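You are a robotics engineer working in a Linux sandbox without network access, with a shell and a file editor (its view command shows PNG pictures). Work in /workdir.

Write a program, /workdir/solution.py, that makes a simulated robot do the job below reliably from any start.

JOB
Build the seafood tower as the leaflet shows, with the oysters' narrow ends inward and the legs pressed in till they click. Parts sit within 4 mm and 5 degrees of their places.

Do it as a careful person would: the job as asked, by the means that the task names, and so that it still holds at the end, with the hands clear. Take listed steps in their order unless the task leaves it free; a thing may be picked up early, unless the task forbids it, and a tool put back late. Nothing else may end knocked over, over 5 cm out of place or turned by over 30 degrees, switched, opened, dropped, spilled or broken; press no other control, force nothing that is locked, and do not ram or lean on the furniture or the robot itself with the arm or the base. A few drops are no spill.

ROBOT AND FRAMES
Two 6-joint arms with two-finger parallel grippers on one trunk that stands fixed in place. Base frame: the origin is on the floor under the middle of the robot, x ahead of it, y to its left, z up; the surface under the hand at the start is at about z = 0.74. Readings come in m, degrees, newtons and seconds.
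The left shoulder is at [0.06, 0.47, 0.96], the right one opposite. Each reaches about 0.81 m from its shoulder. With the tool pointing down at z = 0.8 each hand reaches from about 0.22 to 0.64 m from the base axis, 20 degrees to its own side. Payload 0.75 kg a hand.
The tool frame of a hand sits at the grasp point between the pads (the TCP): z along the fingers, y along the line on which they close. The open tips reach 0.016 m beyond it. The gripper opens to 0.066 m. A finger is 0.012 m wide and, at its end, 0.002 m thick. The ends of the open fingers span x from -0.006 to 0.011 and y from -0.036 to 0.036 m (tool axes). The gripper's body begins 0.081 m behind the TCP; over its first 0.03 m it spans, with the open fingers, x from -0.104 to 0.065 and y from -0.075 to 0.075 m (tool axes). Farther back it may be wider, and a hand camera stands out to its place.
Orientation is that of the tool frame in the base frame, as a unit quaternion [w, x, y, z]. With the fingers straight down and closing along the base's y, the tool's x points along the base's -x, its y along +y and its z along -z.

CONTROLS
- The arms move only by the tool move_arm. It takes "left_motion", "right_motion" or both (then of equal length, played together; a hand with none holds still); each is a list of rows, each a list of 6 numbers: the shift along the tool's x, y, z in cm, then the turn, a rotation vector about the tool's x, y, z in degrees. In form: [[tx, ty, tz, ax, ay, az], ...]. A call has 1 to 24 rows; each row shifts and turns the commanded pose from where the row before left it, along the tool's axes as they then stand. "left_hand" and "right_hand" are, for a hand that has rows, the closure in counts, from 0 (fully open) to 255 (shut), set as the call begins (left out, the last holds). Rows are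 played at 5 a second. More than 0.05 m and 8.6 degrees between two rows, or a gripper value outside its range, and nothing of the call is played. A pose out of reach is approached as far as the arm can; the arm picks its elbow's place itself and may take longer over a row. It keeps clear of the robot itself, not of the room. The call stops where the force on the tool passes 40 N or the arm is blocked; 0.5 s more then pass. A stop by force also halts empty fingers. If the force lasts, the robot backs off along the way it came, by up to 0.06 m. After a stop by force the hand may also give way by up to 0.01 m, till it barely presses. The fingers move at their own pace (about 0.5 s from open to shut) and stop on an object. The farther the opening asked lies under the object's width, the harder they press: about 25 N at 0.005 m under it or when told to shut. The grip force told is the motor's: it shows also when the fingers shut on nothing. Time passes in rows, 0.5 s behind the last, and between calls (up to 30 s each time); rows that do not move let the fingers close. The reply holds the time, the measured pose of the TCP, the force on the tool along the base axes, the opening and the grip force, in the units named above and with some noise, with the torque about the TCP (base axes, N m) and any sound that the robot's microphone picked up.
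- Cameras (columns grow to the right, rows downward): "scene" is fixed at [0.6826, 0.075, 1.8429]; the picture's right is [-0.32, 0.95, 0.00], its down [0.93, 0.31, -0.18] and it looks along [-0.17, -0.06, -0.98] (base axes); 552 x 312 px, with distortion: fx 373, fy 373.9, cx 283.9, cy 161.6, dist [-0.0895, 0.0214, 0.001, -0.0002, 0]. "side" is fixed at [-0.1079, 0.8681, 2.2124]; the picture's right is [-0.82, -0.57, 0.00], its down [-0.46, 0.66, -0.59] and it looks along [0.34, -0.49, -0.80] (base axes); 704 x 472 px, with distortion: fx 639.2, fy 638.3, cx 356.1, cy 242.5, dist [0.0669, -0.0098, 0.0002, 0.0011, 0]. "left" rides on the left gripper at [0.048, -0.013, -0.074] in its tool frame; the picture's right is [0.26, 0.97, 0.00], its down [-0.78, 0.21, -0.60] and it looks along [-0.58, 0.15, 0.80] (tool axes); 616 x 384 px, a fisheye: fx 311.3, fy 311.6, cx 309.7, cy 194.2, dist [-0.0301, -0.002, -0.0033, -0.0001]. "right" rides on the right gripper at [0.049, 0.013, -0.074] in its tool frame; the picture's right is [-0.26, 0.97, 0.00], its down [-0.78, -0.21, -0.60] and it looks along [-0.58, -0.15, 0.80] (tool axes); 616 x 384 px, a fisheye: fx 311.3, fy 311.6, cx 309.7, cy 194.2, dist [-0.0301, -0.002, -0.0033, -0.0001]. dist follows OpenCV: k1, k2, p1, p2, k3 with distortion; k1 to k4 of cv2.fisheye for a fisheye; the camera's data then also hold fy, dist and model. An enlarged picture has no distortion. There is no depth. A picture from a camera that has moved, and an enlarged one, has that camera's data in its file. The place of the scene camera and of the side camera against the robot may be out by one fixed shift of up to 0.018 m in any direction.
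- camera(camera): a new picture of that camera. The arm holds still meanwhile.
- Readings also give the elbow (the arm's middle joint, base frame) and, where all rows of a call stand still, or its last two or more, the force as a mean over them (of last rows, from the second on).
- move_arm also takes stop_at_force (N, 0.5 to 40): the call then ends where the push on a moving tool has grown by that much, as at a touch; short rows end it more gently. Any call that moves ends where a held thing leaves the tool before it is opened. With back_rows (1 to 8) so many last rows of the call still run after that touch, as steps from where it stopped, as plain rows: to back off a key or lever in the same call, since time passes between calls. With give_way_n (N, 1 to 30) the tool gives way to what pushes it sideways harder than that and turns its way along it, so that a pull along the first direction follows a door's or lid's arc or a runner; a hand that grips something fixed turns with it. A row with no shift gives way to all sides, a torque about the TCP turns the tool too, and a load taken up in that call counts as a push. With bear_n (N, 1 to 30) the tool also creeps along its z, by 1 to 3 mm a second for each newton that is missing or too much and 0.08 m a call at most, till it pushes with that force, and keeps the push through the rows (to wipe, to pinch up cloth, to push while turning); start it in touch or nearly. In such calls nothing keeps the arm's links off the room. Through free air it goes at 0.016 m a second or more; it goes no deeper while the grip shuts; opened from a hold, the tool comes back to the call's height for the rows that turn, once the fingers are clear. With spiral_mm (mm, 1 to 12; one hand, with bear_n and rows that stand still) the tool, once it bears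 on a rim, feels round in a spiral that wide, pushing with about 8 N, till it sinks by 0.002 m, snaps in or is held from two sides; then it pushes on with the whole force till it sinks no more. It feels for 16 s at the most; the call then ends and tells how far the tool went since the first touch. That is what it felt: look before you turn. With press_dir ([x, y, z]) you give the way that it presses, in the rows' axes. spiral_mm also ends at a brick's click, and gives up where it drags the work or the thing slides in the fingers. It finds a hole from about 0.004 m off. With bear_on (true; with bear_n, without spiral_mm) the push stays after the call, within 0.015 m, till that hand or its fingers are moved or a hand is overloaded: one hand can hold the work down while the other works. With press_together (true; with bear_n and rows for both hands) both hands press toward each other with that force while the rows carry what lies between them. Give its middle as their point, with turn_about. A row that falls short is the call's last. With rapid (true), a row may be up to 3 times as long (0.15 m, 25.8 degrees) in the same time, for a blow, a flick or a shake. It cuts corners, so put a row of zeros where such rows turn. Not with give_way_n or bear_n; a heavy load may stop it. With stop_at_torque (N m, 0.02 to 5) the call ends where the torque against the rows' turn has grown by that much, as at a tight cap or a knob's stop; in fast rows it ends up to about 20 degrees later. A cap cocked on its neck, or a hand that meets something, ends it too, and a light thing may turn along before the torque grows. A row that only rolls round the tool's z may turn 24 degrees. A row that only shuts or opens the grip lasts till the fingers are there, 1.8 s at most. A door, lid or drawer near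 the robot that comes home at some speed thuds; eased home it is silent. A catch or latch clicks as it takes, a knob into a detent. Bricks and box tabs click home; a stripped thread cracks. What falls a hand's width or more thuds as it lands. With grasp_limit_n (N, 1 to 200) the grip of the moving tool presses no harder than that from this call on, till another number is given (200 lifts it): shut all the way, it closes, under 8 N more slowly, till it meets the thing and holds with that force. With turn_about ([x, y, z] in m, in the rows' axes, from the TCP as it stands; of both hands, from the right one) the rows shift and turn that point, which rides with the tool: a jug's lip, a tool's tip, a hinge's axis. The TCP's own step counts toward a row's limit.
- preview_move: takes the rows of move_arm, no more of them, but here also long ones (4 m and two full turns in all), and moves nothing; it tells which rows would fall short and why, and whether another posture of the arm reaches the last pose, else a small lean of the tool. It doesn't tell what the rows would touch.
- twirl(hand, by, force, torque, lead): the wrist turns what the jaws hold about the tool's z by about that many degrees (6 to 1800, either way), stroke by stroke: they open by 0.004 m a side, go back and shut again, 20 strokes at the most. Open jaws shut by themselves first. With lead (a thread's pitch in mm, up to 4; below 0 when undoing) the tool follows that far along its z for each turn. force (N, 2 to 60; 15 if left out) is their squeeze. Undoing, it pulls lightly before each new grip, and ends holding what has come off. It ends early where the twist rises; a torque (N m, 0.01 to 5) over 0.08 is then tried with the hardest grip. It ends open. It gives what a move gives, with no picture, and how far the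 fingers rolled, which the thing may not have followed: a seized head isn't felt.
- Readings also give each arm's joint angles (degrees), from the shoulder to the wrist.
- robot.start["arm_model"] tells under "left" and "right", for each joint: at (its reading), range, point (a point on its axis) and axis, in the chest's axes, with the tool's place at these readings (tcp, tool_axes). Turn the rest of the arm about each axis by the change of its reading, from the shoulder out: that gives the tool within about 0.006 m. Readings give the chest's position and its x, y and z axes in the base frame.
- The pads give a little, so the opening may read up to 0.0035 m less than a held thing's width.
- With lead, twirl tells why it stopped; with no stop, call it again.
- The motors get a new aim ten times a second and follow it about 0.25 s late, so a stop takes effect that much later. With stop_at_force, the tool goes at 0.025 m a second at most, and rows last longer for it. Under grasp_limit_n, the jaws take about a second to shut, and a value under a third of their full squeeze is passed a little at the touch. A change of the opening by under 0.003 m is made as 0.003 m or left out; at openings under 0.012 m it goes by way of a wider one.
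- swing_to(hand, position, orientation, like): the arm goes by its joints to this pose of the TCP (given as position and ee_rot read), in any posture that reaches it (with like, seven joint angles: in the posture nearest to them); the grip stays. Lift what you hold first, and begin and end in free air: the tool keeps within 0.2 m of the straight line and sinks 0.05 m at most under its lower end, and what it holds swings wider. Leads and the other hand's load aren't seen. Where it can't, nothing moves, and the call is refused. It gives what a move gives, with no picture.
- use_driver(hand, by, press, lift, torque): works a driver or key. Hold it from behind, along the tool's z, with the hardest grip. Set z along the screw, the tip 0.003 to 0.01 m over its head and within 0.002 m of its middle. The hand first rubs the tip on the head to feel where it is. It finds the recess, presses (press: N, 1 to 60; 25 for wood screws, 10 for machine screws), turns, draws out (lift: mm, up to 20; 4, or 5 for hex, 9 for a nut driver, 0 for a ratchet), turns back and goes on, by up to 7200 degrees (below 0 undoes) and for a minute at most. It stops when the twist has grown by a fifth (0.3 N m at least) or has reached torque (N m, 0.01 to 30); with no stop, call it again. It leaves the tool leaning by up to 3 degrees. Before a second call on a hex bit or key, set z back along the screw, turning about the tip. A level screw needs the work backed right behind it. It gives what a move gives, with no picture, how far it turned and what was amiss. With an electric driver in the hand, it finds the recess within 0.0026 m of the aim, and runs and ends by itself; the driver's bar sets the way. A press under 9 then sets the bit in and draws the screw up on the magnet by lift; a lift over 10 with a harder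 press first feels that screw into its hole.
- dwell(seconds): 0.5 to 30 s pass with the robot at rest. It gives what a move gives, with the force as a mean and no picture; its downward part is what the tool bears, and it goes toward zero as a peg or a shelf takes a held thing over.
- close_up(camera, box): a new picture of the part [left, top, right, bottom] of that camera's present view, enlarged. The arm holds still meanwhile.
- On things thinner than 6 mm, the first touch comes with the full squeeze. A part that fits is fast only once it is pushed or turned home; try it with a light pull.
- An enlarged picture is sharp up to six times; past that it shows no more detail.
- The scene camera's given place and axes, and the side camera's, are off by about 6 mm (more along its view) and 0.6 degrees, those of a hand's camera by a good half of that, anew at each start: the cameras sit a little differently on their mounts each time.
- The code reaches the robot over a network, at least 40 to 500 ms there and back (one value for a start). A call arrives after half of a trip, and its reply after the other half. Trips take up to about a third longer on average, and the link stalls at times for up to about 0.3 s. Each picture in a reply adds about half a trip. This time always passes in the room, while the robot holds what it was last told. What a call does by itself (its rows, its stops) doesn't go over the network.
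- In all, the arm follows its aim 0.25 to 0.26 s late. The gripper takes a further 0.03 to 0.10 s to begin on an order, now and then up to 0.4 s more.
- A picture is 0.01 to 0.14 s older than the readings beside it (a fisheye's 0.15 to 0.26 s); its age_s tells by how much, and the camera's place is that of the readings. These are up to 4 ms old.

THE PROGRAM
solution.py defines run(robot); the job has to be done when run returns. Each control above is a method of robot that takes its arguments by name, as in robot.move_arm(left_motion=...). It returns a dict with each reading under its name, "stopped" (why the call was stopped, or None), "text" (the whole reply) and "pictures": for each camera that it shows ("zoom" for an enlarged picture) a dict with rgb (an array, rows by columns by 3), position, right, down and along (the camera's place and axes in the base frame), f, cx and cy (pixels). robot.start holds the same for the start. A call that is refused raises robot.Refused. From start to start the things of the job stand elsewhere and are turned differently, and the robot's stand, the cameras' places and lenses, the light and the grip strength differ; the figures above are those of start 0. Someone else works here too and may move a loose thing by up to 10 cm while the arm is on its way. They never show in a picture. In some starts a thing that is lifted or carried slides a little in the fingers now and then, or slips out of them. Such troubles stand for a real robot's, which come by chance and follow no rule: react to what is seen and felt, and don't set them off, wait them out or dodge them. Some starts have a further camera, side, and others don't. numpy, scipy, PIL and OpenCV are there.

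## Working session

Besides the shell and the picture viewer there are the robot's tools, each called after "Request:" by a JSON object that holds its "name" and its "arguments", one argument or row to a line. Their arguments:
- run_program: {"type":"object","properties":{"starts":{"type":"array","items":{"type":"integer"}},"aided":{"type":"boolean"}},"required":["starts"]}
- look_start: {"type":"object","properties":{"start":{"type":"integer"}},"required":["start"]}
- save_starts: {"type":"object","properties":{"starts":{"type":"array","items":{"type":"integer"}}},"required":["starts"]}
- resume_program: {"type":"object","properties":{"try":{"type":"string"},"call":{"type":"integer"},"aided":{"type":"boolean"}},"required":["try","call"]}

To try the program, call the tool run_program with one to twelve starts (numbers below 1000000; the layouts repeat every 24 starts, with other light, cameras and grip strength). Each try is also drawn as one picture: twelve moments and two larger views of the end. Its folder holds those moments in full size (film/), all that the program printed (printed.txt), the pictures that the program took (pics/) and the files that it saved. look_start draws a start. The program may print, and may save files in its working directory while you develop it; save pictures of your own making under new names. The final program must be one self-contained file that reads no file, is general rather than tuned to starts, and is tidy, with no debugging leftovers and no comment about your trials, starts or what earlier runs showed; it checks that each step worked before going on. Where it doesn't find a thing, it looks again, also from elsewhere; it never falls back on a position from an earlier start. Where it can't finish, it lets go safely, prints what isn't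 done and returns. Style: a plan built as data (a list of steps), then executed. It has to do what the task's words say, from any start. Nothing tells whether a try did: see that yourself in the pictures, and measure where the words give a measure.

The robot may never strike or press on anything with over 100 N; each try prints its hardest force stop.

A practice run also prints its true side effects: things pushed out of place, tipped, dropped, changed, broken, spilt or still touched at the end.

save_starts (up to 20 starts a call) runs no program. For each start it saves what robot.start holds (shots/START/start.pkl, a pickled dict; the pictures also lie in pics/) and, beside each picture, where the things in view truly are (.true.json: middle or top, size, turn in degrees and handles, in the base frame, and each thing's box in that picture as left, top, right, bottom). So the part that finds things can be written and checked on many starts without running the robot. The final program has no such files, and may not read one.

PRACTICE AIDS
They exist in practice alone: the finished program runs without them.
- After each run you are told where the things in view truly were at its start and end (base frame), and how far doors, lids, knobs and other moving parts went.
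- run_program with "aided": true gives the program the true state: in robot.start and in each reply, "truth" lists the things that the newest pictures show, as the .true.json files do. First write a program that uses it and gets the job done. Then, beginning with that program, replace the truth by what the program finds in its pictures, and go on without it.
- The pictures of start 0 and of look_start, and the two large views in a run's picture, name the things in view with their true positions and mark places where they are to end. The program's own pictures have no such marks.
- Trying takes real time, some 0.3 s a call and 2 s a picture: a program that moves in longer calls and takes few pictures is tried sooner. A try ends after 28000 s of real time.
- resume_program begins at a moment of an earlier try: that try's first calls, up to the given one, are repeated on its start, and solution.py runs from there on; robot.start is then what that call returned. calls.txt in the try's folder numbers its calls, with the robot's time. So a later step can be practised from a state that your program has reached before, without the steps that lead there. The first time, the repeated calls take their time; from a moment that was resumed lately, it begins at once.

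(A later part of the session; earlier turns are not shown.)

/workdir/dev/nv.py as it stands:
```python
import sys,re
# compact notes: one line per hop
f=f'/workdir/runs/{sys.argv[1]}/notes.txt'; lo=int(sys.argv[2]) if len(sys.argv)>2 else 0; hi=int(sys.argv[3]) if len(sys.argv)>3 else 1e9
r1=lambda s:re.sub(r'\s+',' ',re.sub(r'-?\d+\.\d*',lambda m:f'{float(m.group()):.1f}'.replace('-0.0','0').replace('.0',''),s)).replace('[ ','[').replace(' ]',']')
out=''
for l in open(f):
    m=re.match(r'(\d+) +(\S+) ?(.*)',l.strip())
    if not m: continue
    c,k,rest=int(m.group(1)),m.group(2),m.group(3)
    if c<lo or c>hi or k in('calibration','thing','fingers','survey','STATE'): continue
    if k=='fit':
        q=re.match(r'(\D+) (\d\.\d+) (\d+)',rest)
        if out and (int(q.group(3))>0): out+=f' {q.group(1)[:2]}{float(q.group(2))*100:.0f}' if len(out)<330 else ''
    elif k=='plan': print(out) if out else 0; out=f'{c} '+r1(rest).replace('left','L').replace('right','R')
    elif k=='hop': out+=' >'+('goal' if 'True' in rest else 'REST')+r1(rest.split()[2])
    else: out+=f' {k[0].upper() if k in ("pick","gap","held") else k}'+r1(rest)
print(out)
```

Request:
{"name": "resume_program", "arguments": {
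  "try": "012_start9",
  "call": 61,
  "aided": true
}}

```text
start 9: the program ran to its end; ended at 140 s after 0 calls; force stops 0; side effects: none; picture: runs/020_start9/film.png
truly, at the start (base frame, m): large ice platter middle [0.398, -0.05, 0.76], turned -90.0 degrees; oyster middle [0.276, 0.323, 0.755], turned 17.0 degrees; oyster middle [0.293, 0.242, 0.755], turned 5.0 degrees; oyster middle [0.311, 0.16, 0.755], turned 15.0 degrees; oyster middle [0.366, 0.342, 0.755], turned 8.0 degrees; oyster middle [0.383, 0.261, 0.755], turned 20.0 degrees; oyster middle [0.401, 0.18, 0.755], turned 9.0 degrees; lemon half middle [0.295, -0.274, 0.755], turned -94.0 degrees; lemon half middle [0.291, -0.34, 0.755], turned -94.0 degrees; lemon half middle [0.287, -0.405, 0.755], turned -94.0 degrees; sauce pot middle [0.282, -0.471, 0.761], turned -94.0 degrees; small ice dish middle [0.46, -0.353, 0.777], turned -94.0 degrees; prawn middle [0.443, 0.361, 0.753], turned 18.0 degrees; mussel middle [0.509, 0.372, 0.753], turned 6.0 degrees; prawn middle [0.461, 0.279, 0.753], turned 7.0 degrees; mussel middle [0.614, 0.318, 0.749], turned -23.0 degrees
truly, at the end (base frame, m): large ice platter middle [0.398, -0.05, 0.76], turned -90.0 degrees; oyster middle [0.276, 0.323, 0.755], turned 17.0 degrees; oyster middle [0.293, 0.242, 0.755], turned 5.0 degrees; oyster middle [0.311, 0.16, 0.755], turned 15.0 degrees; oyster middle [0.366, 0.342, 0.755], turned 8.0 degrees; oyster middle [0.383, 0.261, 0.755], turned 20.0 degrees; oyster middle [0.401, 0.18, 0.755], turned 9.0 degrees; lemon half middle [0.295, -0.274, 0.755], turned -94.0 degrees; lemon half middle [0.291, -0.34, 0.755], turned -94.0 degrees; lemon half middle [0.287, -0.405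, 0.755], turned -94.0 degrees; sauce pot middle [0.282, -0.471, 0.761], turned -94.0 degrees; small ice dish middle [0.46, -0.353, 0.777], turned -94.0 degrees; prawn middle [0.443, 0.361, 0.753], turned 18.0 degrees; mussel middle [0.509, 0.372, 0.754], turned 6.0 degrees; prawn middle [0.461, 0.279, 0.753], turned 7.0 degrees; mussel middle [0.614, 0.318, 0.749], turned -23.0 degrees
ain(robot)
         ~~~~^^^^^^^
  File "solution.py", line 1611, in main
    job = restore(robot, STATE) if 'STATE' in globals() else Job(robot, PLAN)
          ~~~~~~~^^^^^^^^^^^^^^
  File "solution.py", line 1596, in restore
    job = Job(robot, plan or PLAN); job.surveyed = True
  File "solution.py", line 1235, in __init__
    super().__init__(robot, {kind: parts.count(kind) for kind in sorted(set(parts), key=lambda kind: -kind.radius)})
    ~~~~~~~~~~~~~~~~^^^^^^^^^^^^^^^^^^^^^^^^^^^^^^^^^^^^^^^^^^^^^^^^^^^^^^^^^^^^^^^^^^^^^^^^^^^^^^^^^^^^^^^^^^^^^^^^
  File "solution.py", line 944, in __init__
    self.arms = [Arm(robot, hand) for hand in ("right", "left")]
                 ~~~^^^^^^^^^^^^^
  File "solution.py", line 593, in __init__
    self.balance = white_balance(robot.start["pictures"][hand]["rgb"])
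                                 ~~~~~~~~~~~~~~~~~~~~~~~^^^^^^
KeyError: 'left'
```

```bash
cd /workdir/dev; python nv.py 020_start9 | cut -c1-900
```

```text
 ENDreal 0 cpu 0
```

```bash
cd /workdir/dev; wc -l src/*; cat build.sh; cat src/rec.py src/x_top.py
```

```text
  166 src/p1_core.py
  298 src/p2_fit.py
   90 src/p3_models.py
  172 src/p4_arm.py
  167 src/p5_room.py
  326 src/p6_job.py
  336 src/p7_job.py
   74 src/rec.py
    8 src/x_a.py
    1 src/x_all.py
   25 src/x_b.py
   27 src/x_leg.py
   41 src/x_leg2.py
   16 src/x_leg3.py
   33 src/x_leg4.py
   49 src/x_leg5.py
   14 src/x_n.py
    1 src/x_top.py
   27 src/x_views.py
 1871 total
#!/bin/bash
# usage: build.sh x_name [run_dir state_name]
cd /workdir/dev/src
cat p1_core.py p2_fit.py p3_models.py p4_arm.py p5_room.py p6_job.py p7_job.py rec.py > /workdir/solution.py
if [ -n "$2" ]; then python - "$2" "$3" >> /workdir/solution.py <<'P'
import sys,pickle,base64,zlib
st=[o for n,k,o in pickle.load(open(f'/workdir/runs/{sys.argv[1]}/log.pkl','rb')) if n=='state' and str(k)==sys.argv[2]][0]
print(f"STATE = pickle.loads(zlib.decompress(base64.b64decode({base64.b64encode(zlib.compress(pickle.dumps(st)))!r})))")
print('resume at call',st['call'],file=sys.stderr)
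P
fi
cat $1.py >> /workdir/solution.py
python -c "exec(open('/workdir/solution.py').read())"


import pickle, traceback, time, base64, zlib
np.set_printoptions(suppress=True, precision=2, linewidth=200)
LOG = []
NOTES = []
def fmt(a):
    return ' '.join(f'{x:.2f}' if isinstance(x, (float, np.floating)) else str(x) for x in a)
def note(*a):
    NOTES.append(f'{CUR.calls if CUR else 0} {fmt(a)}')
def note_fit(view, hidden, kind, guess, slack, reach, fit, score=None):
    if CUR is None: return
    LOG.append(('fit', dict(n=getattr(view, 'number', None), frame=view.frame, hidden=hidden, kind=kind.name, guess=guess, slack=slack, reach=reach, out=fit.frame, share=fit.share, matched=fit.matched, score=score, clear=zlib.compress(view.clear.astype(np.uint8).tobytes(), 1)), None))
    if slack is not FOUND: note('  fit', kind.name, f'{fit.share:.2f}', fit.matched, (inverse(guess) @ fit.frame)[:3, 3] / MM, turn_of((inverse(guess) @ fit.frame)[:3, :3]) / DEG)
CUR = None
class Rec:
    def __init__(s, r):
        global CUR
        CUR = s; s.r = r; s.start = r.start; s.calls = 0; s.pictures = 0; s.Refused = r.Refused
        LOG.append(('start', {}, s.strip(r.start)))
    def strip(s, o):
        o = dict(o); o['pictures'] = {c: {k: v for k, v in p.items() if k != 'rgb'} for c, p in o.get('pictures', {}).items()}; return o
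    def __getattr__(s, n):
        f = getattr(s.r, n)
        def g(**k):
            s.calls += 1; s.pictures += n in ("camera", "close_up")
            o = f(**k); LOG.append((n, k, s.strip(o)))
            extra = [l for l in o['text'].split('\n') if not (l.startswith(('t:', 'left_', 'right_', 'chest', 'taken', 'truth')) or 'joints allow' in l)]
            if extra and n != 'preview_move': note('  >>', ' | '.join(extra)[:300])
            return o
        return g
def dump(job, name):
    kinds = {id(k): n for n, k in globals().items() if isinstance(k, Kind)}
    idx = lambda c: None if c is None else ('arm', job.arms.index(c)) if c in job.arms else ('thing', job.things.index(c))
    st = dict(arms=[{k: v for k, v in a.__dict__.items() if k != 'robot'} for a in job.arms], bare=zlib.compress(np.packbits(job.bare).tobytes()), passed=[PLAN.index(s) for s in job.passed],
              things=[(kinds[id(t.kind)], t.local, idx(t.carrier), None if t.step is None else PLAN.index(t.step), t.taken_from, t.gripped) for t in job.things], call=job.robot.calls)
    LOG.append(('state', name, copy.deepcopy(st))); note('STATE', name)
def checkpoint(job, step):
    if CUR is not None: dump(job, CUR.calls)
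def restore(robot, st, plan=None):
    job = Job(robot, plan or PLAN); job.surveyed = True
    for a, d in zip(job.arms, st['arms']):
        a.__dict__.update(d); a.robot = robot
        if 'command' not in d or 'lag' in d: a.command = a.angles - d['lag']
    bare = st['bare'] if not isinstance(st['bare'], bytes) else np.frombuffer(zlib.decompress(st['bare']), np.uint8)
    job.bare = np.unpackbits(bare)[:MAP_SHAPE[0] * MAP_SHAPE[1]].reshape(MAP_SHAPE).astype(bool)
    job.things = [Thing(globals()[t[0]], t[1]) for t in st['things']]; job.passed = {PLAN[i] for i in st.get('passed', [])}
    for t, (k, l, c, s, *more) in zip(job.things, st['things']):
        t.carrier = None if c is None else job.arms[c[1]] if c[0] == 'arm' else job.things[c[1]]
        t.step = None if s is None else PLAN[s]
        if more: t.taken_from, t.gripped = more
    job.platter = job.things[0]; job.get_ready = lambda: None
    robot.calls = st['call']; LOG.append(('resume', st['call'], None))
    return job
def main(robot):
    job = restore(robot, STATE) if 'STATE' in globals() else Job(robot, PLAN)
    ready = job.get_ready
    def get_ready():
        ready()
        for t in job.things: note('thing', t.kind.name, t.frame[:3, 3] * 1000, yaw_of(t.frame) / DEG)
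        dump(job, 'ready'); setup(job)
    job.get_ready = get_ready
    try: job.work()
    except (Trouble, robot.Refused) as trouble: print(f"stopping: {trouble}")
    job.finish()
    if job.undone(): print('not done:', len(job.undone()), job.undone()[0])
def setup(job): pass
def run(robot):
    robot = Rec(robot); t0 = time.time(); c0 = time.process_time()
    try: main(robot)
    except Exception: print(traceback.format_exc()[-900:])
    finally:
        note('END real', time.time() - t0, 'cpu', time.process_time() - c0)
        pickle.dump(LOG, open('log.pkl', 'wb')); open('notes.txt', 'w').write('\n'.join(NOTES) + '\n')
def setup(job): job.plan = PLAN[12:15] + PLAN[16:]
```

```bash
cd /workdir/dev; cat src/p1_core.py src/p2_fit.py
```

```text
"""Builds the seafood tower of the leaflet with two soft-jointed arms and their hand cameras."""
import copy
from functools import cache, cached_property

import cv2
import numpy as np
from scipy.interpolate import CubicSpline
from scipy.optimize import least_squares
from scipy.spatial.transform import Rotation

MM = 0.001
DEG = np.pi / 180
HANDS = ("left", "right")
UP = np.array([0.0, 0.0, 1.0])


class Trouble(Exception):
    """A step went wrong in a way that looking again may mend."""


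class Cramped(Trouble):
    """A move came too near the robot's own body."""


# ---------------------------------------------------------------- geometry

def spin(vector):
    return cv2.Rodrigues(np.asarray(vector, float))[0]


def turn_of(rotation):
    return Rotation.from_matrix(rotation).as_rotvec()


def rot_x(angle):
    return spin([angle, 0, 0])


def rot_y(angle):
    return spin([0, angle, 0])


def rot_z(angle):
    return spin([0, 0, angle])


def pose(position=(0, 0, 0), rotation=np.eye(3)):
    matrix = np.eye(4)
    matrix[:3, :3], matrix[:3, 3] = rotation, position
    return matrix


def flat(x, y, z, yaw=0.0):
    return pose((x, y, z), rot_z(yaw))


def inverse(frame):
    return pose(-frame[:3, :3].T @ frame[:3, 3], frame[:3, :3].T)


def carry(frame, points):
    return np.asarray(points) @ frame[:3, :3].T + frame[:3, 3]


def shifted(frame, shift):
    return pose(frame[:3, 3] + shift, frame[:3, :3])


def raised(frame, height):
    return shifted(frame, height * UP)


def yaw_of(frame):
    return np.arctan2(frame[1, 0] - frame[0, 1], frame[0, 0] + frame[1, 1])


def tilt_of(frame):
    return np.arccos(np.clip(frame[2, 2], -1, 1))


def turn_between(a, b):
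    return np.arccos(np.clip(((a[..., :3, :3] * b[..., :3, :3]).sum((-1, -2)) - 1) / 2, -1, 1))


def levelled(frame):
    return flat(*frame[:3, 3], yaw_of(frame))


def apart(a, b):
    return np.linalg.norm(a[:2, 3] - b[:2, 3])


def wrap(angle, period=2 * np.pi):
    return (angle + period / 2) % period - period / 2


def unit(vectors):
    return vectors / (np.linalg.norm(vectors, axis=-1, keepdims=True) + 1e-12)


def downward(heading, pitch=0.0, roll=0.0):
    """Fingers down, then tipped by pitch toward the heading and by roll across it."""
    return rot_z(heading) @ rot_x(roll) @ rot_y(-pitch) @ np.diag([-1.0, 1.0, -1.0])


# ---------------------------------------------------------------- kinematics

UPPER_ARM, FOREARM, HAND_LENGTH = np.hypot(0.3, 0.06), 0.3, 0.1997
ELBOW_OFFSET = np.arctan2(0.06, 0.3)
SHOULDER = {"left": np.array([0.06, 0.47, 0.96]), "right": np.array([0.06, -0.47, 0.96])}
SIDE = {"left": 1, "right": -1}
JOINT_LOW = np.array([-170, -100, 24, -170, 10, -170]) * DEG
JOINT_HIGH = np.array([170, 70, 152, 170, 124, 170]) * DEG
LONGEST_REACH = 0.599


def forward(hand, joints):
    """Tool pose for joint angles (both arms counted in the right arm's senses)."""
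    waist = rot_z(joints[0])
    elbow = SHOULDER[hand] + waist @ rot_y(joints[1] + ELBOW_OFFSET)[:, 2] * UPPER_ARM
    forearm = waist @ rot_y(joints[1] + joints[2])
    tool = forearm @ rot_z(joints[3]) @ rot_y(joints[4]) @ rot_z(joints[5])
    return pose(elbow + forearm[:, 2] * FOREARM + tool[:, 2] * HAND_LENGTH, tool)


def wrist_of(tools):
    return tools[..., :3, 3] - tools[..., :3, 2] * HAND_LENGTH


def joints_for(hand, tools):
    """Joint angles for one or many tool poses; beyond reach the elbow comes out straight."""
    wrist = wrist_of(tools) - SHOULDER[hand]
    cosine = ((wrist ** 2).sum(-1) - UPPER_ARM ** 2 - FOREARM ** 2) / (2 * UPPER_ARM * FOREARM)
    bend = np.arccos(np.clip(cosine, -1, 1))
    waist = np.arctan2(wrist[..., 1], wrist[..., 0])
    lean = (np.arctan2(np.hypot(wrist[..., 0], wrist[..., 1]), wrist[..., 2])
            - np.arctan2(FOREARM * np.sin(bend), UPPER_ARM + FOREARM * np.cos(bend)))
    cw, sw, cf, sf = np.cos(waist), np.sin(waist), np.cos(lean + bend), np.sin(lean + bend)
    back = np.stack([np.stack([cw * cf, sw * cf, -sf], -1), np.stack([-sw, cw, 0 * cw], -1),
                     np.stack([cw * sf, sw * sf, cf], -1)], -2)
    m = back @ tools[..., :3, :3]
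    return np.stack([waist, lean - ELBOW_OFFSET, bend + ELBOW_OFFSET, np.arctan2(m[..., 1, 2], m[..., 0, 2]),
                     np.arccos(np.clip(m[..., 2, 2], -1, 1)), np.arctan2(m[..., 2, 1], -m[..., 2, 0])], -1)


def bearing(hand, point):
    return np.arctan2(point[1] - SHOULDER[hand][1], point[0] - SHOULDER[hand][0])


def glide(start, end, step, long_way=False):
    """Eased poses from start to end; the wrist goes straight and the turn is about the vertical."""
    change = end[:3, :3] @ start[:3, :3].T
    swing = yaw_of(change)
    tip = turn_of(rot_z(-swing) @ change)
    if long_way:
        swing -= np.sign(swing) * 2 * np.pi
    length = max(np.linalg.norm(end[:3, 3] - start[:3, 3]), np.linalg.norm(wrist_of(end) - wrist_of(start)))
    length += abs(swing) * HAND_LENGTH * np.hypot(*start[:2, 2])
    count = int(np.hypot(length / step, np.hypot(swing, np.linalg.norm(tip)) / (7 * DEG))) + 1
    speeds = np.minimum(np.minimum(np.arange(count + 2) + 1, np.arange(count + 2)[::-1] + 1), 3)
    poses = []
    for share in np.cumsum(speeds) / speeds.sum():
        rotation = rot_z(swing * share) @ spin(tip * share) @ start[:3, :3]
        wrist = wrist_of(start) * (1 - share) + wrist_of(end) * share
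        poses.append(pose(wrist + rotation[:, 2] * HAND_LENGTH, rotation))
    return poses


# ---------------------------------------------------------------- cameras

class View:
    """A picture with its lens, the pose of its camera, and a mask of what is open to view."""

    def __init__(self, picture, balance):
        u, _, vt = np.linalg.svd(np.array([picture["right"], picture["down"], picture["along"]], float).T)
        self.frame = pose(picture["position"], u @ vt)
        self.focal = np.array([picture["f"], picture.get("fy", picture["f"])], float)
        self.centre = np.array([picture["cx"], picture["cy"]], float)
        self.dist, self.fisheye = picture.get("dist"), picture.get("model") == "fisheye"
        self.image = cv2.GaussianBlur((picture["rgb"] * balance).astype(np.float32), (0, 0), 0.7)
        self.clear = np.ones(self.image.shape[:2], np.float32)

    def pixels(self, points):
        """Pixels of points given in the camera's frame."""
        k = self.dist
        if self.fisheye:
            radius = np.hypot(points[..., 0], points[..., 1]) + 1e-12
            angle = np.arctan2(radius, points[..., 2])
            t = angle * angle
            xy = points[..., :2] * (angle * (1 + t * (k[0] + t * (k[1] + t * (k[2] + t * k[3])))) / radius)[..., None]
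        else:
            xy = points[..., :2] / np.maximum(points[..., 2:], 1e-3)
            if k is not None:
                x, y = xy[..., 0], xy[..., 1]
                t = np.minimum(x * x + y * y, 2.0)
                gain = 1 + t * (k[0] + t * (k[1] + t * k[4]))
                xy = np.stack([x * gain + 2 * k[2] * x * y + k[3] * (t + 2 * x * x),
                               y * gain + k[2] * (t + 2 * y * y) + 2 * k[3] * x * y], -1)
        return xy * self.focal + self.centre

    def project(self, points):
        return self.pixels(carry(inverse(self.frame), points))

    def on_plane(self, centre, half, step):
        """The picture as seen from straight above on a level square: colours, mask and the points."""
        line = np.arange(-int(half / step), int(half / step) + 1) * step
        x, y = np.meshgrid(centre[0] + line, centre[1] + line)
        points = np.stack([x, y, np.full_like(x, centre[2])], -1)
        uv = self.project(points)
        blur = 0.4 * step * self.focal[0] / np.linalg.norm(self.frame[:3, 3] - centre)
        image = cv2.GaussianBlur(self.image, (0, 0), blur) if blur > 0.6 else self.image
        return sample(image, uv), sample(self.clear, uv) > 0.5, points

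    def seen_at(self, frame):
        view = copy.copy(self)
        view.frame = frame
        return view

    def without(self, bodies):
        """The same view with these convex bodies (sets of points) masked out."""
        view = copy.copy(self)
        view.clear = self.clear.copy()
        share = np.linspace(0, 1, 12)[None, :, None]
        for body in bodies:
            local = carry(inverse(self.frame), body)
            local = local[local[:, 2] > 3 * MM]
            if len(local) > 2:
                corners = cv2.convexHull((local[:, :2] / local[:, 2:]).astype(np.float32))[:, 0]
                corners = unit(np.c_[corners, np.ones(len(corners))])
                border = (corners[:, None] * (1 - share) + np.roll(corners, -1, 0)[:, None] * share).reshape(-1, 3)
                cv2.fillPoly(view.clear, [np.clip(self.pixels(border), -5000, 5000).round().astype(np.int32)], 0)
        return view


def white_balance(rgb):
    """Gains that make the nearly grey parts of a picture grey."""
    pixels = rgb[::2, ::2].reshape(-1, 3).astype(float)
    pixels = pixels[(pixels.min(1) > 60) & (pixels.max(1) < 245)]
    gain = np.ones(3)
    for width in (0.25, 0.2, 0.15, 0.1):
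        red, yellow = tint(pixels * gain)
        grey = pixels[(np.abs(red) < 0.6 * width) & (np.abs(yellow) < width)]
        if len(grey) > 100:
            gain = np.median(grey.mean(1, keepdims=True) / grey, axis=0)
    return gain


def sample(image, uv):
    uv = uv.astype(np.float32)
    return cv2.remap(image, uv[..., 0], uv[..., 1], cv2.INTER_LINEAR, borderValue=0)


def tint(rgb):
    """How red (against green) and how yellow (against blue) colours are, whatever their brightness."""
    red, green, blue = rgb[..., 0], rgb[..., 1], rgb[..., 2]
    level = (red + green + blue) / 3 + 6
    return (red - green) / level, ((red + green) / 2 - blue) / level


# Colours as ranges of (redness, yellowness).
COLOURS = {
    "any": (-9, 9, -9, 9), "grey": (-0.13, 0.13, -0.2, 0.2), "weed": (-0.45, 0.02, 0.07, 1.2),
    "counter": (-0.8, -0.05, -1.4, -0.2), "meat": (-0.06, 0.2, -0.03, 0.55), "shell": (-0.12, 0.16, -0.2, 0.4),
    "prawn": (0.14, 2, 0.05, 1.3), "mussel": (0.02, 1.1, 0.14, 1.2), "lemon": (-0.1, 0.3, 0.14, 1.6),
    "pith": (-0.12, 0.2, -0.05, 0.7), "sauce": (0.18, 1.2, -0.2, 0.5), "brass": (0.04, 0.9, 0.35, 1.7),
    "rod": (-0.1, 0.9, 0.15, 1.7), "dull": (-9, 0.3, -9, 0.35),
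}
# Edges as (weights of R, G, B for a level that drops outward, colour inside, colour outside, least contrast).
EDGES = {
    "bed": ((0, 0, -1), "weed", "any", 0.2), "rim": ((1, 0, -1), "grey", "counter", 0.15),
    "light": ((0.33, 0.33, 0.33), "shell", "any", 0.12), "dark": ((-0.33, -0.33, -0.33), "any", "any", 0.15),
    "meat": ((0.5, 0.5, 0), "meat", "shell", 0.12), "mantle": ((-0.33, -0.33, -0.33), "shell", "shell", 0.12),
    "prawn": ((1, -0.5, -0.5), "prawn", "any", 0.15), "mussel": ((1, 0.2, -0.8), "mussel", "dull", 0.3),
    "peel": ((0.55, 0.55, -0.8), "lemon", "any", 0.18),
    "pith": ((0, 0, 1), "pith", "lemon", 0.1), "sauce": ((1, -1, 0), "sauce", "any", 0.12),
    "steel": ((0.33, 0.33, 0.33), "grey", "any", 0.12), "lip": ((-0.33, -0.33, -0.33), "any", "grey", 0.12),
    "brass": ((0.7, 0.3, -1), "brass", "any", 0.25), "rod": ((0.7, 0.3, -1), "rod", "any", 0.15),
}


def is_colour(rgb, name):
    red, yellow = tint(rgb)
    low_red, high_red, low_yellow, high_yellow = COLOURS[name]
    return (red > low_red) & (red < high_red) & (yellow > low_yellow) & (yellow < high_yellow)


def is_edge(inner, outer, edge):
    weights, inner_colour, outer_colour, least = EDGES[edge]
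    contrast = (inner - outer) @ np.array(weights, np.float32) / ((inner + outer).mean(-1) / 2 + 10)
    glare = inner_colour in ("lemon", "mussel") and (inner.min(-1) > 170) & (outer.max(-1) < 0.6 * inner.min(-1))
    return (contrast > least) & (is_colour(inner, inner_colour) | glare) & is_colour(outer, outer_colour)


# ---------------------------------------------------------------- fitting outlines to pictures

class Ring:
    """A closed edge that runs anticlockwise. It shows while the camera's outward slope is within limits,
    and no farther off than within."""

    def __init__(self, edge, points, slopes=(-9, 9), within=9):
        self.edge, self.points, self.slopes, self.within = edge, np.asarray(points, float), slopes, within
        self.along = unit(np.roll(self.points, -1, 0) - np.roll(self.points, 1, 0))
        self.out = unit(np.cross(self.along, UP))

    def seen_from(self, eye):
        sight = eye - self.points
        slope = (sight * self.out).sum(1) / np.maximum(sight[:, 2], 1e-6)
        shown = (slope > self.slopes[0]) & (slope < self.slopes[1]) & (np.linalg.norm(eye) < self.within)
        return self.points[shown], self.along[shown], self.out[shown]


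class Tube:
    """A round body along a spine; its edges are its two sides as the camera sees them."""

    def __init__(self, edge, spine, radii):
        self.edge, self.points = edge, np.asarray(spine, float)
        self.radii = np.broadcast_to(radii, len(self.points))[:, None]
        self.along = unit(np.gradient(self.points, axis=0))

    def seen_from(self, eye):
        sight = eye - self.points
        side = np.cross(self.along, sight)
        distance = np.linalg.norm(side, axis=1, keepdims=True)
        shown = distance[:, 0] > np.maximum(0.25 * np.linalg.norm(sight, axis=1), 2 * self.radii[:, 0])
        side, share = unit(side), np.minimum(self.radii / (distance + 1e-9), 1)
        near = np.cross(side, self.along) * share
        out = np.vstack([(near + sign * side * np.sqrt(1 - share ** 2))[shown] for sign in (1, -1)])
        both = np.tile(np.flatnonzero(shown), 2)
        return self.points[both] + out * self.radii[both], self.along[both], out


class Line:
    """A straight edge with the direction that leads out of the body."""

    def __init__(self, edge, start, end, out, count):
        self.edge, self.points = edge, np.linspace(start, end, count)
        self.along = np.tile(unit(np.subtract(end, start)), (count, 1))
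        self.out = np.tile(out, (count, 1))

    def seen_from(self, eye):
        return self.points, self.along, self.out


def oval(x, y, z, length, width=None, taper=0.0, yaw=0.0, count=32):
    """Points of a level egg curve, given in mm; taper widens its front and narrows its back."""
    t = np.arange(count) * 2 * np.pi / count
    curve = np.c_[x + length * np.cos(t), y + (width or length) * np.sin(t) * (1 + taper * np.cos(t)), z + 0 * t]
    return curve @ rot_z(yaw).T * MM


def find_edges(view, outline, frame, reach):
    """Looks across an outline for its edges. Gives points, their edges' pixels, normals, pixels per metre,
    and for every point that faces the camera whether it was open to view."""
    local = inverse(view.frame) @ frame
    eye = inverse(local)[:3, 3]
    pieces = [(piece.edge, *piece.seen_from(eye)) for piece in outline]
    kinds = np.concatenate([[edge] * len(points) for edge, points, _, _ in pieces])
    points, along, out = (np.vstack([piece[i] for piece in pieces]) for i in (1, 2, 3))
    if not len(points):
        return points, points[:, :2], points[:, :2], points[:, 0], []
    inside = carry(local, points)
    uv = view.pixels(inside)
    tangent = view.pixels(carry(local, points + 1e-4 * along)) - uv
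    normal = unit(np.c_[tangent[:, 1], -tangent[:, 0]])
    normal *= np.sign(((view.pixels(carry(local, points + 1e-4 * out)) - uv) * normal).sum(1))[:, None]
    scale = view.focal[0] / np.linalg.norm(inside, axis=1)
    span = np.clip(reach * scale, 2.5, 30)
    steps = np.arange(-np.ceil(span.max()) - 2.5, np.ceil(span.max()) + 2.6, 0.5)
    track = uv[:, None] + normal[:, None] * steps[:, None]
    sideways = 0.8 * unit(tangent)[:, None]
    colours = (sample(view.image, track + sideways) + sample(view.image, track - sideways)) / 2
    clear = sample(view.clear, track) > 0.99
    clear = clear[:, :-10] & clear[:, 10:] & (inside[:, 2:] > 0.01)
    steps, inner, outer = steps[5:-5], colours[:, :-10], colours[:, 10:]
    slope, score = np.zeros((2, *clear.shape))
    for edge in set(kinds):
        rows = kinds == edge
        level = colours[rows] @ np.array(EDGES[edge][0], np.float32)
        slope[rows] = level[:, 3:-7] - level[:, 7:-3]
        brightness = (inner[rows] + outer[rows]).mean(-1) / 2 + 10
        score[rows] = np.sqrt(np.maximum(slope[rows], 0) / brightness) * is_edge(inner[rows], outer[rows], edge)
    peak = np.zeros_like(clear)
    peak[:, 1:-1] = (slope[:, 1:-1] >= slope[:, :-2]) & (slope[:, 1:-1] > slope[:, 2:])
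    score *= clear * peak * (np.abs(steps) <= span[:, None]) * np.exp(-0.6 * (steps / span[:, None]) ** 2)
    rows = np.flatnonzero(score.max(1) > 0)
    best = score[rows].argmax(1)
    before, at, after = slope[rows, best - 1], slope[rows, best], slope[rows, best + 1]
    offset = steps[best] + 0.25 * (before - after) / (before - 2 * at + after - 1e-9)
    return points[rows], uv[rows] + normal[rows] * offset[:, None], normal[rows], scale[rows], clear[:, len(steps) // 2]


class Fit:
    """The pose at which an outline best matches pictures, held near a guess by slack (the likely error
    along and about the guess's axes, at the pivot). shown is the part of the outline that is open to view,
    and share the part of that which was matched."""

    def __init__(self, views, outline, guess, slack, reach=6 * MM, pivot=np.zeros(3)):
        def moved(change):
            turn = spin(change[3:])
            return guess @ pose(change[:3] + pivot - turn @ pivot, turn)

        self.frame, change = guess, np.zeros(6)
        slack = np.r_[np.array(slack[:3]) * MM, np.array(slack[3:]) * DEG]
        reaches = [reach]
        while reaches[-1] > 1.3 * MM:
            reaches.append(reaches[-1] * 0.62)
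        for reach in reaches + reaches[-1:]:
            found = [(view, *find_edges(view, outline, self.frame, reach)) for view in views]
            scale = np.concatenate([f[4] for f in found])
            width = np.maximum(reach * scale / 2.5, 1.0)

            def misses(change):
                frame = moved(change)
                return np.concatenate([((view.project(carry(frame, points)) - uv) * normal).sum(1)
                                       for view, points, uv, normal, _, _ in found])

            miss = misses(change)
            slopes = np.stack([(misses(change + 1e-5 * axis) - miss) / 1e-5 for axis in np.eye(6)], 1)
            for _ in range(4):
                weight = 1 / (1 + (miss / width) ** 2) ** 2 / (1.5 * width) ** 2
                certainty = slopes.T @ (slopes * weight[:, None]) + np.diag(slack ** -2)
                step = -np.linalg.solve(certainty, slopes.T @ (weight * miss) + change / slack ** 2)
                change, miss = change + step, miss + slopes @ step
            self.frame = moved(change)
        self.matched = int((np.abs(miss) < np.maximum(1.2, 0.7 * MM * scale)).sum())
        shown = np.concatenate([f[5] for f in found])
        self.shown, self.share = shown.sum() / max(len(shown), 1), self.matched / max(shown.sum(), 1)

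    def good(self, share=0.5, matched=20):
        return self.share >= share and self.matched >= matched


def search(view, outline, centre, half, yaws, step, count):
    """Likely poses of a flat outline whose foot is level with centre: the best few, each with its score."""
    height = np.mean([piece.points[:, 2].mean() for piece in outline])
    image, clear, points = view.on_plane(centre + height * UP, half, step)
    size = len(image)
    margin = int(max(np.abs(piece.points[:, :2]).max() for piece in outline) * 1.5 / step) + 2
    grid = np.stack(np.meshgrid(np.arange(size), np.arange(size)), -1)
    votes = {}
    for sector in range(16):
        across = 1.1 * np.array([np.cos(sector * np.pi / 8), np.sin(sector * np.pi / 8)])
        inner, outer = sample(image, grid - across), sample(image, grid + across)
        for edge in {piece.edge for piece in outline}:
            shown = (is_edge(inner, outer, edge) & clear).astype(np.uint8)
            votes[edge, sector] = np.pad(cv2.dilate(shown, np.ones((2, 2), np.uint8)), margin)
    best, best_yaw = np.zeros((2, size, size), np.float32)
    for yaw in yaws:
        score = np.zeros((size, size), np.uint16)
        for piece in outline:
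            cells = np.round(piece.points @ rot_z(yaw).T / step + 0.5).astype(int) + margin
            sectors = np.round((np.arctan2(piece.out[:, 1], piece.out[:, 0]) + yaw) * 8 / np.pi).astype(int) % 16
            for (column, row, _), sector in zip(cells, sectors):
                score += votes[piece.edge, sector][row:row + size, column:column + size]
        score = cv2.GaussianBlur(score.astype(np.float32), (0, 0), 0.7)
        best_yaw[score > best] = yaw
        best = np.maximum(best, score)
    best /= sum(len(piece.points) for piece in outline)
    found = []
    for _ in range(count):
        row, column = np.unravel_index(best.argmax(), best.shape)
        found.append((best[row, column], flat(*points[row, column, :2], centre[2], best_yaw[row, column])))
        cv2.circle(best, (int(column), int(row)), margin // 3 + 2, 0, -1)
    return found
```

```bash
cd /workdir/dev; cat src/p3_models.py src/p4_arm.py
```

```text
# ---------------------------------------------------------------- the parts (sizes in mm, origin under the middle)

THIRDS = np.arange(3) * 120 * DEG
SIXTHS = (np.arange(6) * 60 + 30) * DEG
ROUND = np.arange(24) * 15 * DEG


def upright(x, y, low, high, count, yaw=0.0):
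    return np.c_[np.full(count, x), np.full(count, y), np.linspace(low, high, count)] @ rot_z(yaw).T * MM


def solid(low, high, length, width=None, taper=0.0, x=0.0, yaw=0.0):
    """Corners of an upright prism on an egg curve."""
    count = 12 if length < 50 else 36
    return np.vstack([oval(x, 0, z, length, width, taper, yaw, count) for z in (low, high)])


class Kind:
    """What a part looks like and how it is taken.

    face: its flat edges, by which it is searched for; sides: further edges; solids: the room it takes;
    period: the turn after which it looks the same (0: round); grain: the size of its details;
    sure: the share of matched outline that tells it from other things; holds: the ways to take it (heading
    of the hand, grip point, width, cost); force: of the grip; depth: how far it slides into or over its mate."""

    def __init__(self, name, face, sides, solids, period, grain, sure=0.7, holds=(), force=0, depth=0):
        self.name, self.face, self.outline, self.solids = name, face, face + sides, solids
        self.period, self.grain, self.depth = period * DEG, grain * MM, depth * MM
        self.sure, self.holds, self.force = sure, holds, force
        self.turns = np.arange(0, 359, period) * DEG if period else ROUND
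        self.radius = max(np.linalg.norm(body[:, :2], axis=1).max() for body in solids)


def holds(grip, width, headings=range(0, 180, 15), cost=0):
    return [(heading + flip, np.array(grip) * MM, width * MM, cost) for heading in headings for flip in (0, 180)]


PRAWN_SPINE = CubicSpline(range(6), [(17.1, -5, 7.5), (12.5, 5.3, 8.1), (1, 9.3, 7.8), (-12.7, 7.7, 6.8),
                                     (-20.7, 0, 5), (-14.6, -11.6, 3.1)])(np.linspace(0, 5, 24)) * MM
PRAWN_BODY = Tube("prawn", PRAWN_SPINE * [1, 1, 0] + 8.5 * MM * UP, PRAWN_SPINE[:, 2])
PRAWN_SIDES = PRAWN_BODY.seen_from(9 * UP)[0].reshape(2, -1, 3)

PLATTER = Kind(
    "platter",
    [Ring("bed", oval(95, 0, 20, 38.3, 24.4, yaw=yaw, count=24)) for yaw in SIXTHS]
    + [Ring("bed", oval(-112, 0, 20, 22.5, yaw=yaw, count=20)) for yaw in THIRDS]
    + [Ring("bed", oval(0, 0, 20, 27.9, count=24))],
    [Ring("steel", oval(0, 0, 30.3, 150, count=120), (-9, 0.3))]
    + [Ring("brass", oval(103, 0, 40, 9.7, yaw=yaw, count=16), (-9, 0)) for yaw in THIRDS]
    + [Tube("brass", upright(103, 0, 27, 37, 4, yaw), 9.5 * MM) for yaw in THIRDS],
    [solid(0, 30, 150), solid(0, 20, 141)] + [solid(20, 40, 10, x=103, yaw=yaw) for yaw in THIRDS], period=120, grain=4)
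DISH = Kind(
    "small dish",
    [Ring("bed", oval(51, 0, 10.5, 30.5, 23.6, yaw=yaw, count=24)) for yaw in THIRDS]
    + [Ring("bed", oval(-51, 0, 10.5, 28.5, 15.6, yaw=yaw, count=24)) for yaw in THIRDS],
    [Ring("steel", oval(0, 0, 20.8, 90.1, count=72), (-9, 0.3))]
    + [Ring("brass", oval(103, 0, 18.6, 10.6, yaw=yaw, count=16), (-9, 0.1)) for yaw in THIRDS],
    [solid(0, 11, 90), solid(11, 66, 10.5)] + [solid(11, 19, 11, x=103, yaw=yaw) for yaw in THIRDS],
    period=120, grain=3, holds=holds((0, 0, 60), 20), force=200, depth=14)
LEG = Kind(
    "leg", [Ring("brass", oval(0, 0, 127, 7.1, count=32), (-9, 0.03))],
    [Tube("rod", upright(0, 0, 25, 120, 20), 7 * MM), Tube("brass", upright(0, 0, 132, 137, 3), 3.6 * MM)],
    [solid(0, 142, 7)], period=0, grain=1.5, holds=holds((0, 0, 72), 14), force=200, depth=20)
LEG_SHOULDER = 127 * MM * UP
LEG_FOOT = [Ring("rod", oval(0, 0, 1.2, 4.9, count=24), (0.05, 9)), Ring("rod", oval(0, 0, 20, 7, count=24), (0.02, 9)),
            Tube("rod", upright(0, 0, 1.5, 5, 3), 4.9 * MM), Tube("rod", upright(0, 0, 21, 70, 20), 7 * MM)]
SOCKET = [Ring("brass", oval(0, 0, 20, 9.8), (-9, 0.05)), Tube("brass", upright(0, 0, 8, 19, 6), 9.8 * MM)]
POT = Kind(
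    "sauce pot", [Ring("sauce", oval(0, 0, 27, 22.3), (-9, 0))],
    [Ring("steel", oval(0, 0, 34, 25.2), (-9, 0)), Ring("sauce", oval(0, 0, 34, 21.8), (0.3, 9))],
    [solid(0, 34, 25)], period=0, grain=3, sure=0.8, holds=holds((0, 0, 28), 50), force=15)
LEMON = Kind(
    "lemon half", [Ring("peel", oval(0, 0, 23, 22.9, count=48), (-9, 0.25))],
    [Ring("pith", oval(0, 0, 23, 21.3), within=0.16)],
    [solid(0, 23, 23)], period=0, grain=2, sure=0.9, holds=holds((0, 0, 27), 46), force=5)
OYSTER = Kind(
    "oyster",
    [Ring("meat", oval(-0.2, 0, 19.5, 25.9, 15.1, 0.356), (-0.8, 9)),
     Ring("mantle", oval(0, 0, 18.1, 30.1, 18.1, 0.331), (-9, 0.5)),
     Ring("light", oval(0, 0, 22, 37.5, 21.8, 0.366), (-9, 0.25))], [],
    [solid(0, 22, 38, 22.5, 0.36)], period=360, grain=1.5, holds=holds((7, 0, 22), 45, [0]), force=10)
MUSSEL = Kind(
    "mussel", [Ring("mussel", oval(-0.4, 0, 15.7, 19.2, 9.1, 0.353, count=48), (-0.8, 9))], [],
    [solid(0, 18, 27.5, 13, 0.4)], period=360, grain=1.5, sure=0.88, force=8,
    holds=holds((5, 0, 20), 27, [0]) + holds((4, 0, 20), 36, [-20, 20], 90) + holds((0, 0, 20), 55, [80, 90, 100], 120))
PRAWN = Kind(
    "prawn", [Ring("prawn", np.vstack([PRAWN_SIDES[0], PRAWN_SIDES[1][::-1]]), (0, 0))], [PRAWN_BODY],
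    [solid(0, 16, 27, 18)], period=360, grain=1.5, sure=0.75, holds=holds((0, 9, 19), 16, [0]), force=5)


# ---------------------------------------------------------------- arms

OPENING = 0.066
GIVE_PER_TORQUE = np.array([0.25, 0.25, 0.25, 0.5, 0.5, 0.5]) * DEG
FINGER = np.array([(-3.5, -0.5, 17), (9.5, -0.5, 17), (-3.5, 2.5, 17), (9.5, 2.5, 17),
                   (-24, -0.5, -52), (30, -0.5, -52), (-24, 25, -52), (30, 25, -52)]) * MM


def friction_lags(angles):
    """How far friction keeps each joint's reading off its command, while it turns down and while it turns up.
    The shoulder's grows with the weight that it bears."""
    lever = UPPER_ARM * np.sin(angles[1] + ELBOW_OFFSET) + 0.6 * FOREARM * np.sin(angles[1] + angles[2])
    return np.array([[0.23, 3.9 * lever - 0.25, 0.35, 0.15, 0.2, 0.27],
                     [-0.23, 1.3 * lever - 0.85, -0.35, -0.15, -0.1, -0.27]]) * DEG


def fingers(gap, corners=FINGER):
    return [(corners + [0, gap / 2, 0]) * [1, side, 1] for side in (1, -1)]


def finger_outline(gap):
    edges = [((3.9, 0, 15.8), (-0.4, 0, 15.8), (0, 0, 1), 6), ((-2.1, 0, 13.8), (-8, 0, -24.2), (-1, 0, 0), 14),
             ((9.1, 0.8, 13.7), (15.65, 10.25, -14.2), (0.7, 0.7, 0), 14)]
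    return [Line("dark", *(np.array([start, end]) * MM + [0, gap / 2, 0]) * [1, side, 1],
                 np.multiply(out, [1, side, 1]), count) for start, end, out, count in edges for side in (1, -1)]


class Arm:
    """One arm, moved in true poses: it undoes the errors of its readings and its joints' friction."""

    def __init__(self, robot, hand):
        self.robot, self.hand = robot, hand
        self.offsets, self.shift = np.zeros(6), np.zeros(3)
        self.sounds = ""
        self.hear(robot.start)
        self.command = self.angles - friction_lags(self.angles).mean(0)
        self.balance = white_balance(robot.start["pictures"][hand]["rgb"])
        self.told_mount = inverse(self.reading) @ View(robot.start["pictures"][hand], self.balance).frame
        self.mount = self.told_mount
        self.parked = False

    def hear(self, reply):
        w, x, y, z = reply[f"{self.hand}_ee_rot"]
        self.reading = pose(reply[f"{self.hand}_position"], Rotation.from_quat([x, y, z, w]).as_matrix())
        self.gap, self.force = reply[f"{self.hand}_finger_gap"], np.array(reply[f"{self.hand}_force"])
        self.sounds += str(reply.get("heard", ""))

    @property
    def frame(self):
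        return shifted(forward(self.hand, self.angles + self.offsets), self.shift)

    def joints(self, tools):
        tools = np.array(tools)
        tools[..., :3, 3] -= self.shift
        return joints_for(self.hand, tools) - self.offsets

    def reaches(self, tools):
        joints = self.joints(tools)
        return ((joints > JOINT_LOW) & (joints < JOINT_HIGH)).all(-1)

    def within_reach(self, tool):
        """The pose, drawn level toward the shoulder if it lies too far out."""
        wrist = wrist_of(tool) - self.shift - SHOULDER[self.hand]
        excess = np.hypot(*wrist[:2]) - np.sqrt(max(LONGEST_REACH ** 2 - wrist[2] ** 2, 0.01))
        return shifted(tool, -max(excess, 0) * unit(wrist * [1, 1, 0]))

    def route(self, *tools, start=None, step=0.04):
        """Poses from where the hand is through the given ones, turning the way that the wrist allows."""
        poses = [self.frame if start is None else start]
        for tool in tools:
            ways = [glide(poses[-1], tool, step, long_way) for long_way in (False, True)]
            poses += min(ways, key=lambda way: np.abs(np.diff(self.joints(poses[-1:] + way), axis=0)).sum())
        return poses[1:]

    @property
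    def angles(self):
        return joints_for(self.hand, self.reading)

    def slopes(self, angles):
        """How the grasp point moves with each joint."""
        tips = [forward(self.hand, angles + self.offsets + 1e-5 * axis)[:3, 3] for axis in np.eye(7, 6)]
        return (np.array(tips[:6]) - tips[6]).T / 1e-5

    def send(self, rows, gap=None, **options):
        if gap is not None:
            options[f"{self.hand}_hand"] = int(np.clip(round(255 * (1 - gap / OPENING)), 0, 255))
        reply = self.robot.move_arm(**{f"{self.hand}_motion": np.array(rows, float).tolist()}, **options)
        self.hear(reply)
        self.parked = False
        if reply["stopped"]:
            self.command = self.angles
            raise Trouble(f"the {self.hand} arm {reply['stopped']}")
        if "meet the robot's body" in reply["text"]:
            self.command = self.angles - friction_lags(self.angles).mean(0)
            raise Cramped(f"the {self.hand} arm would meet the robot's body")

    def follow(self, aims, trust=1.0, push=0.0, **options):
        """Goes through joint angles. Each joint's command leads by its friction, and by its share of a push
        straight down. Trust is the part of the miss at the end that is made up for in the next move."""
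        now, rows = self.angles, []
        load = GIVE_PER_TORQUE * (self.slopes(now).T @ (-push * UP))
        for aim in aims:
            down, up = friction_lags(aim)
            command = aim + load - (down + up) / 2 - (up - down) / 2 * np.tanh((aim - now) / (0.015 * DEG))
            step = inverse(forward(self.hand, self.command)) @ forward(self.hand, command)
            parts = int(max(np.linalg.norm(step[:3, 3]) / 0.049, np.linalg.norm(turn_of(step[:3, :3])) / 0.148)) + 1
            turn = turn_of(step[:3, :3]) / parts
            rows += [np.r_[spin(-turn * i) @ step[:3, 3] / parts * 100, turn / DEG] for i in range(parts)]
            self.command, now = command, aim
        rows.append(np.zeros(6))
        for chunk in np.array_split(rows, (len(rows) + 23) // 24):
            self.send(chunk, **options)
        self.command = self.command + trust * (self.angles - now)

    def go(self, *tools, step=0.04, **options):
        self.follow(self.joints(self.route(*map(self.within_reach, tools), step=step)), **options)

    def creep(self, tool):
        """A short step. Every move lands a little off by chance, so only half of its miss is trusted."""
        self.go(tool, trust=0.5)
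        return self.frame[:3, 3] - tool[:3, 3]

    def settle(self, tool, within, tries, weights=(1, 1, 1)):
        """Creeps to a pose till the readings agree with it. Gives the distance that is left."""
        for _ in range(tries):
            miss = np.linalg.norm(self.creep(tool) * weights)
            if not within < miss < 12 * MM:
                break
        return miss

    def grip(self, gap, force=200):
        self.send(np.zeros((1, 6)), gap, grasp_limit_n=force)

    def look(self):
        """A picture of the hand's camera, at its true place and without the fingers."""
        reply = self.robot.camera(camera=self.hand)
        self.sounds += str(reply.get("heard", ""))
        view = View(reply["pictures"][self.hand], self.balance)
        self.reading = view.frame @ inverse(self.told_mount)
        view.frame = self.frame @ self.mount
        view.number = self.robot.pictures  # dev
        return view.without([carry(self.frame, finger) for finger in fingers(self.gap)])

    def find_fingers(self, views):
        """Learns where the camera sits on the hand, from pictures of the open fingers."""
        views = [view.seen_at(self.told_mount) for view in views]
        for view in views:
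            view.clear = np.ones_like(view.clear)
        fit = Fit(views, finger_outline(self.gap), np.eye(4), (4, 4, 4, 0.05, 0.05, 0.05), 9 * MM)
        note("fingers", self.hand, fit.frame[:3, 3] / MM, fit.share)  # dev
        if fit.good(0.35):
            self.mount = inverse(fit.frame) @ self.told_mount
        return fit.good(0.35)

    def calibrate(self, sightings, target):
        """Learns the readings' errors from (reading, pose of the target in the camera's frame) pairs."""
        marks = oval(0, 0, 20, 100, count=4)
        likely = np.r_[np.array([2, 0.7, 0.7, 4, 4, 4]) * DEG, np.array([20, 20, 6]) * MM, [0.3 * DEG] * 3]
        joints = [joints_for(self.hand, reading) for reading, _ in sightings]

        def misses(x):
            mount = pose(rotation=spin(x[9:])) @ self.mount
            gaps = [carry(shifted(forward(self.hand, angles + x[:6]), x[6:9]) @ mount @ seen, marks) - carry(target, marks)
                    for angles, (_, seen) in zip(joints, sightings)]
            return np.r_[np.ravel(gaps) / (0.7 * MM), x / likely]

        result = least_squares(misses, np.zeros(12), x_scale=likely)
        self.offsets, self.shift = result.x[:6], result.x[6:9]
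        note("calibration", self.hand, self.offsets / DEG, self.shift / MM, result.x[9:] / DEG, np.abs(result.fun[:-12]).reshape(-1, 12).max(1) * .7)  # dev
        return pose(rotation=spin(result.x[9:])) @ self.mount
```

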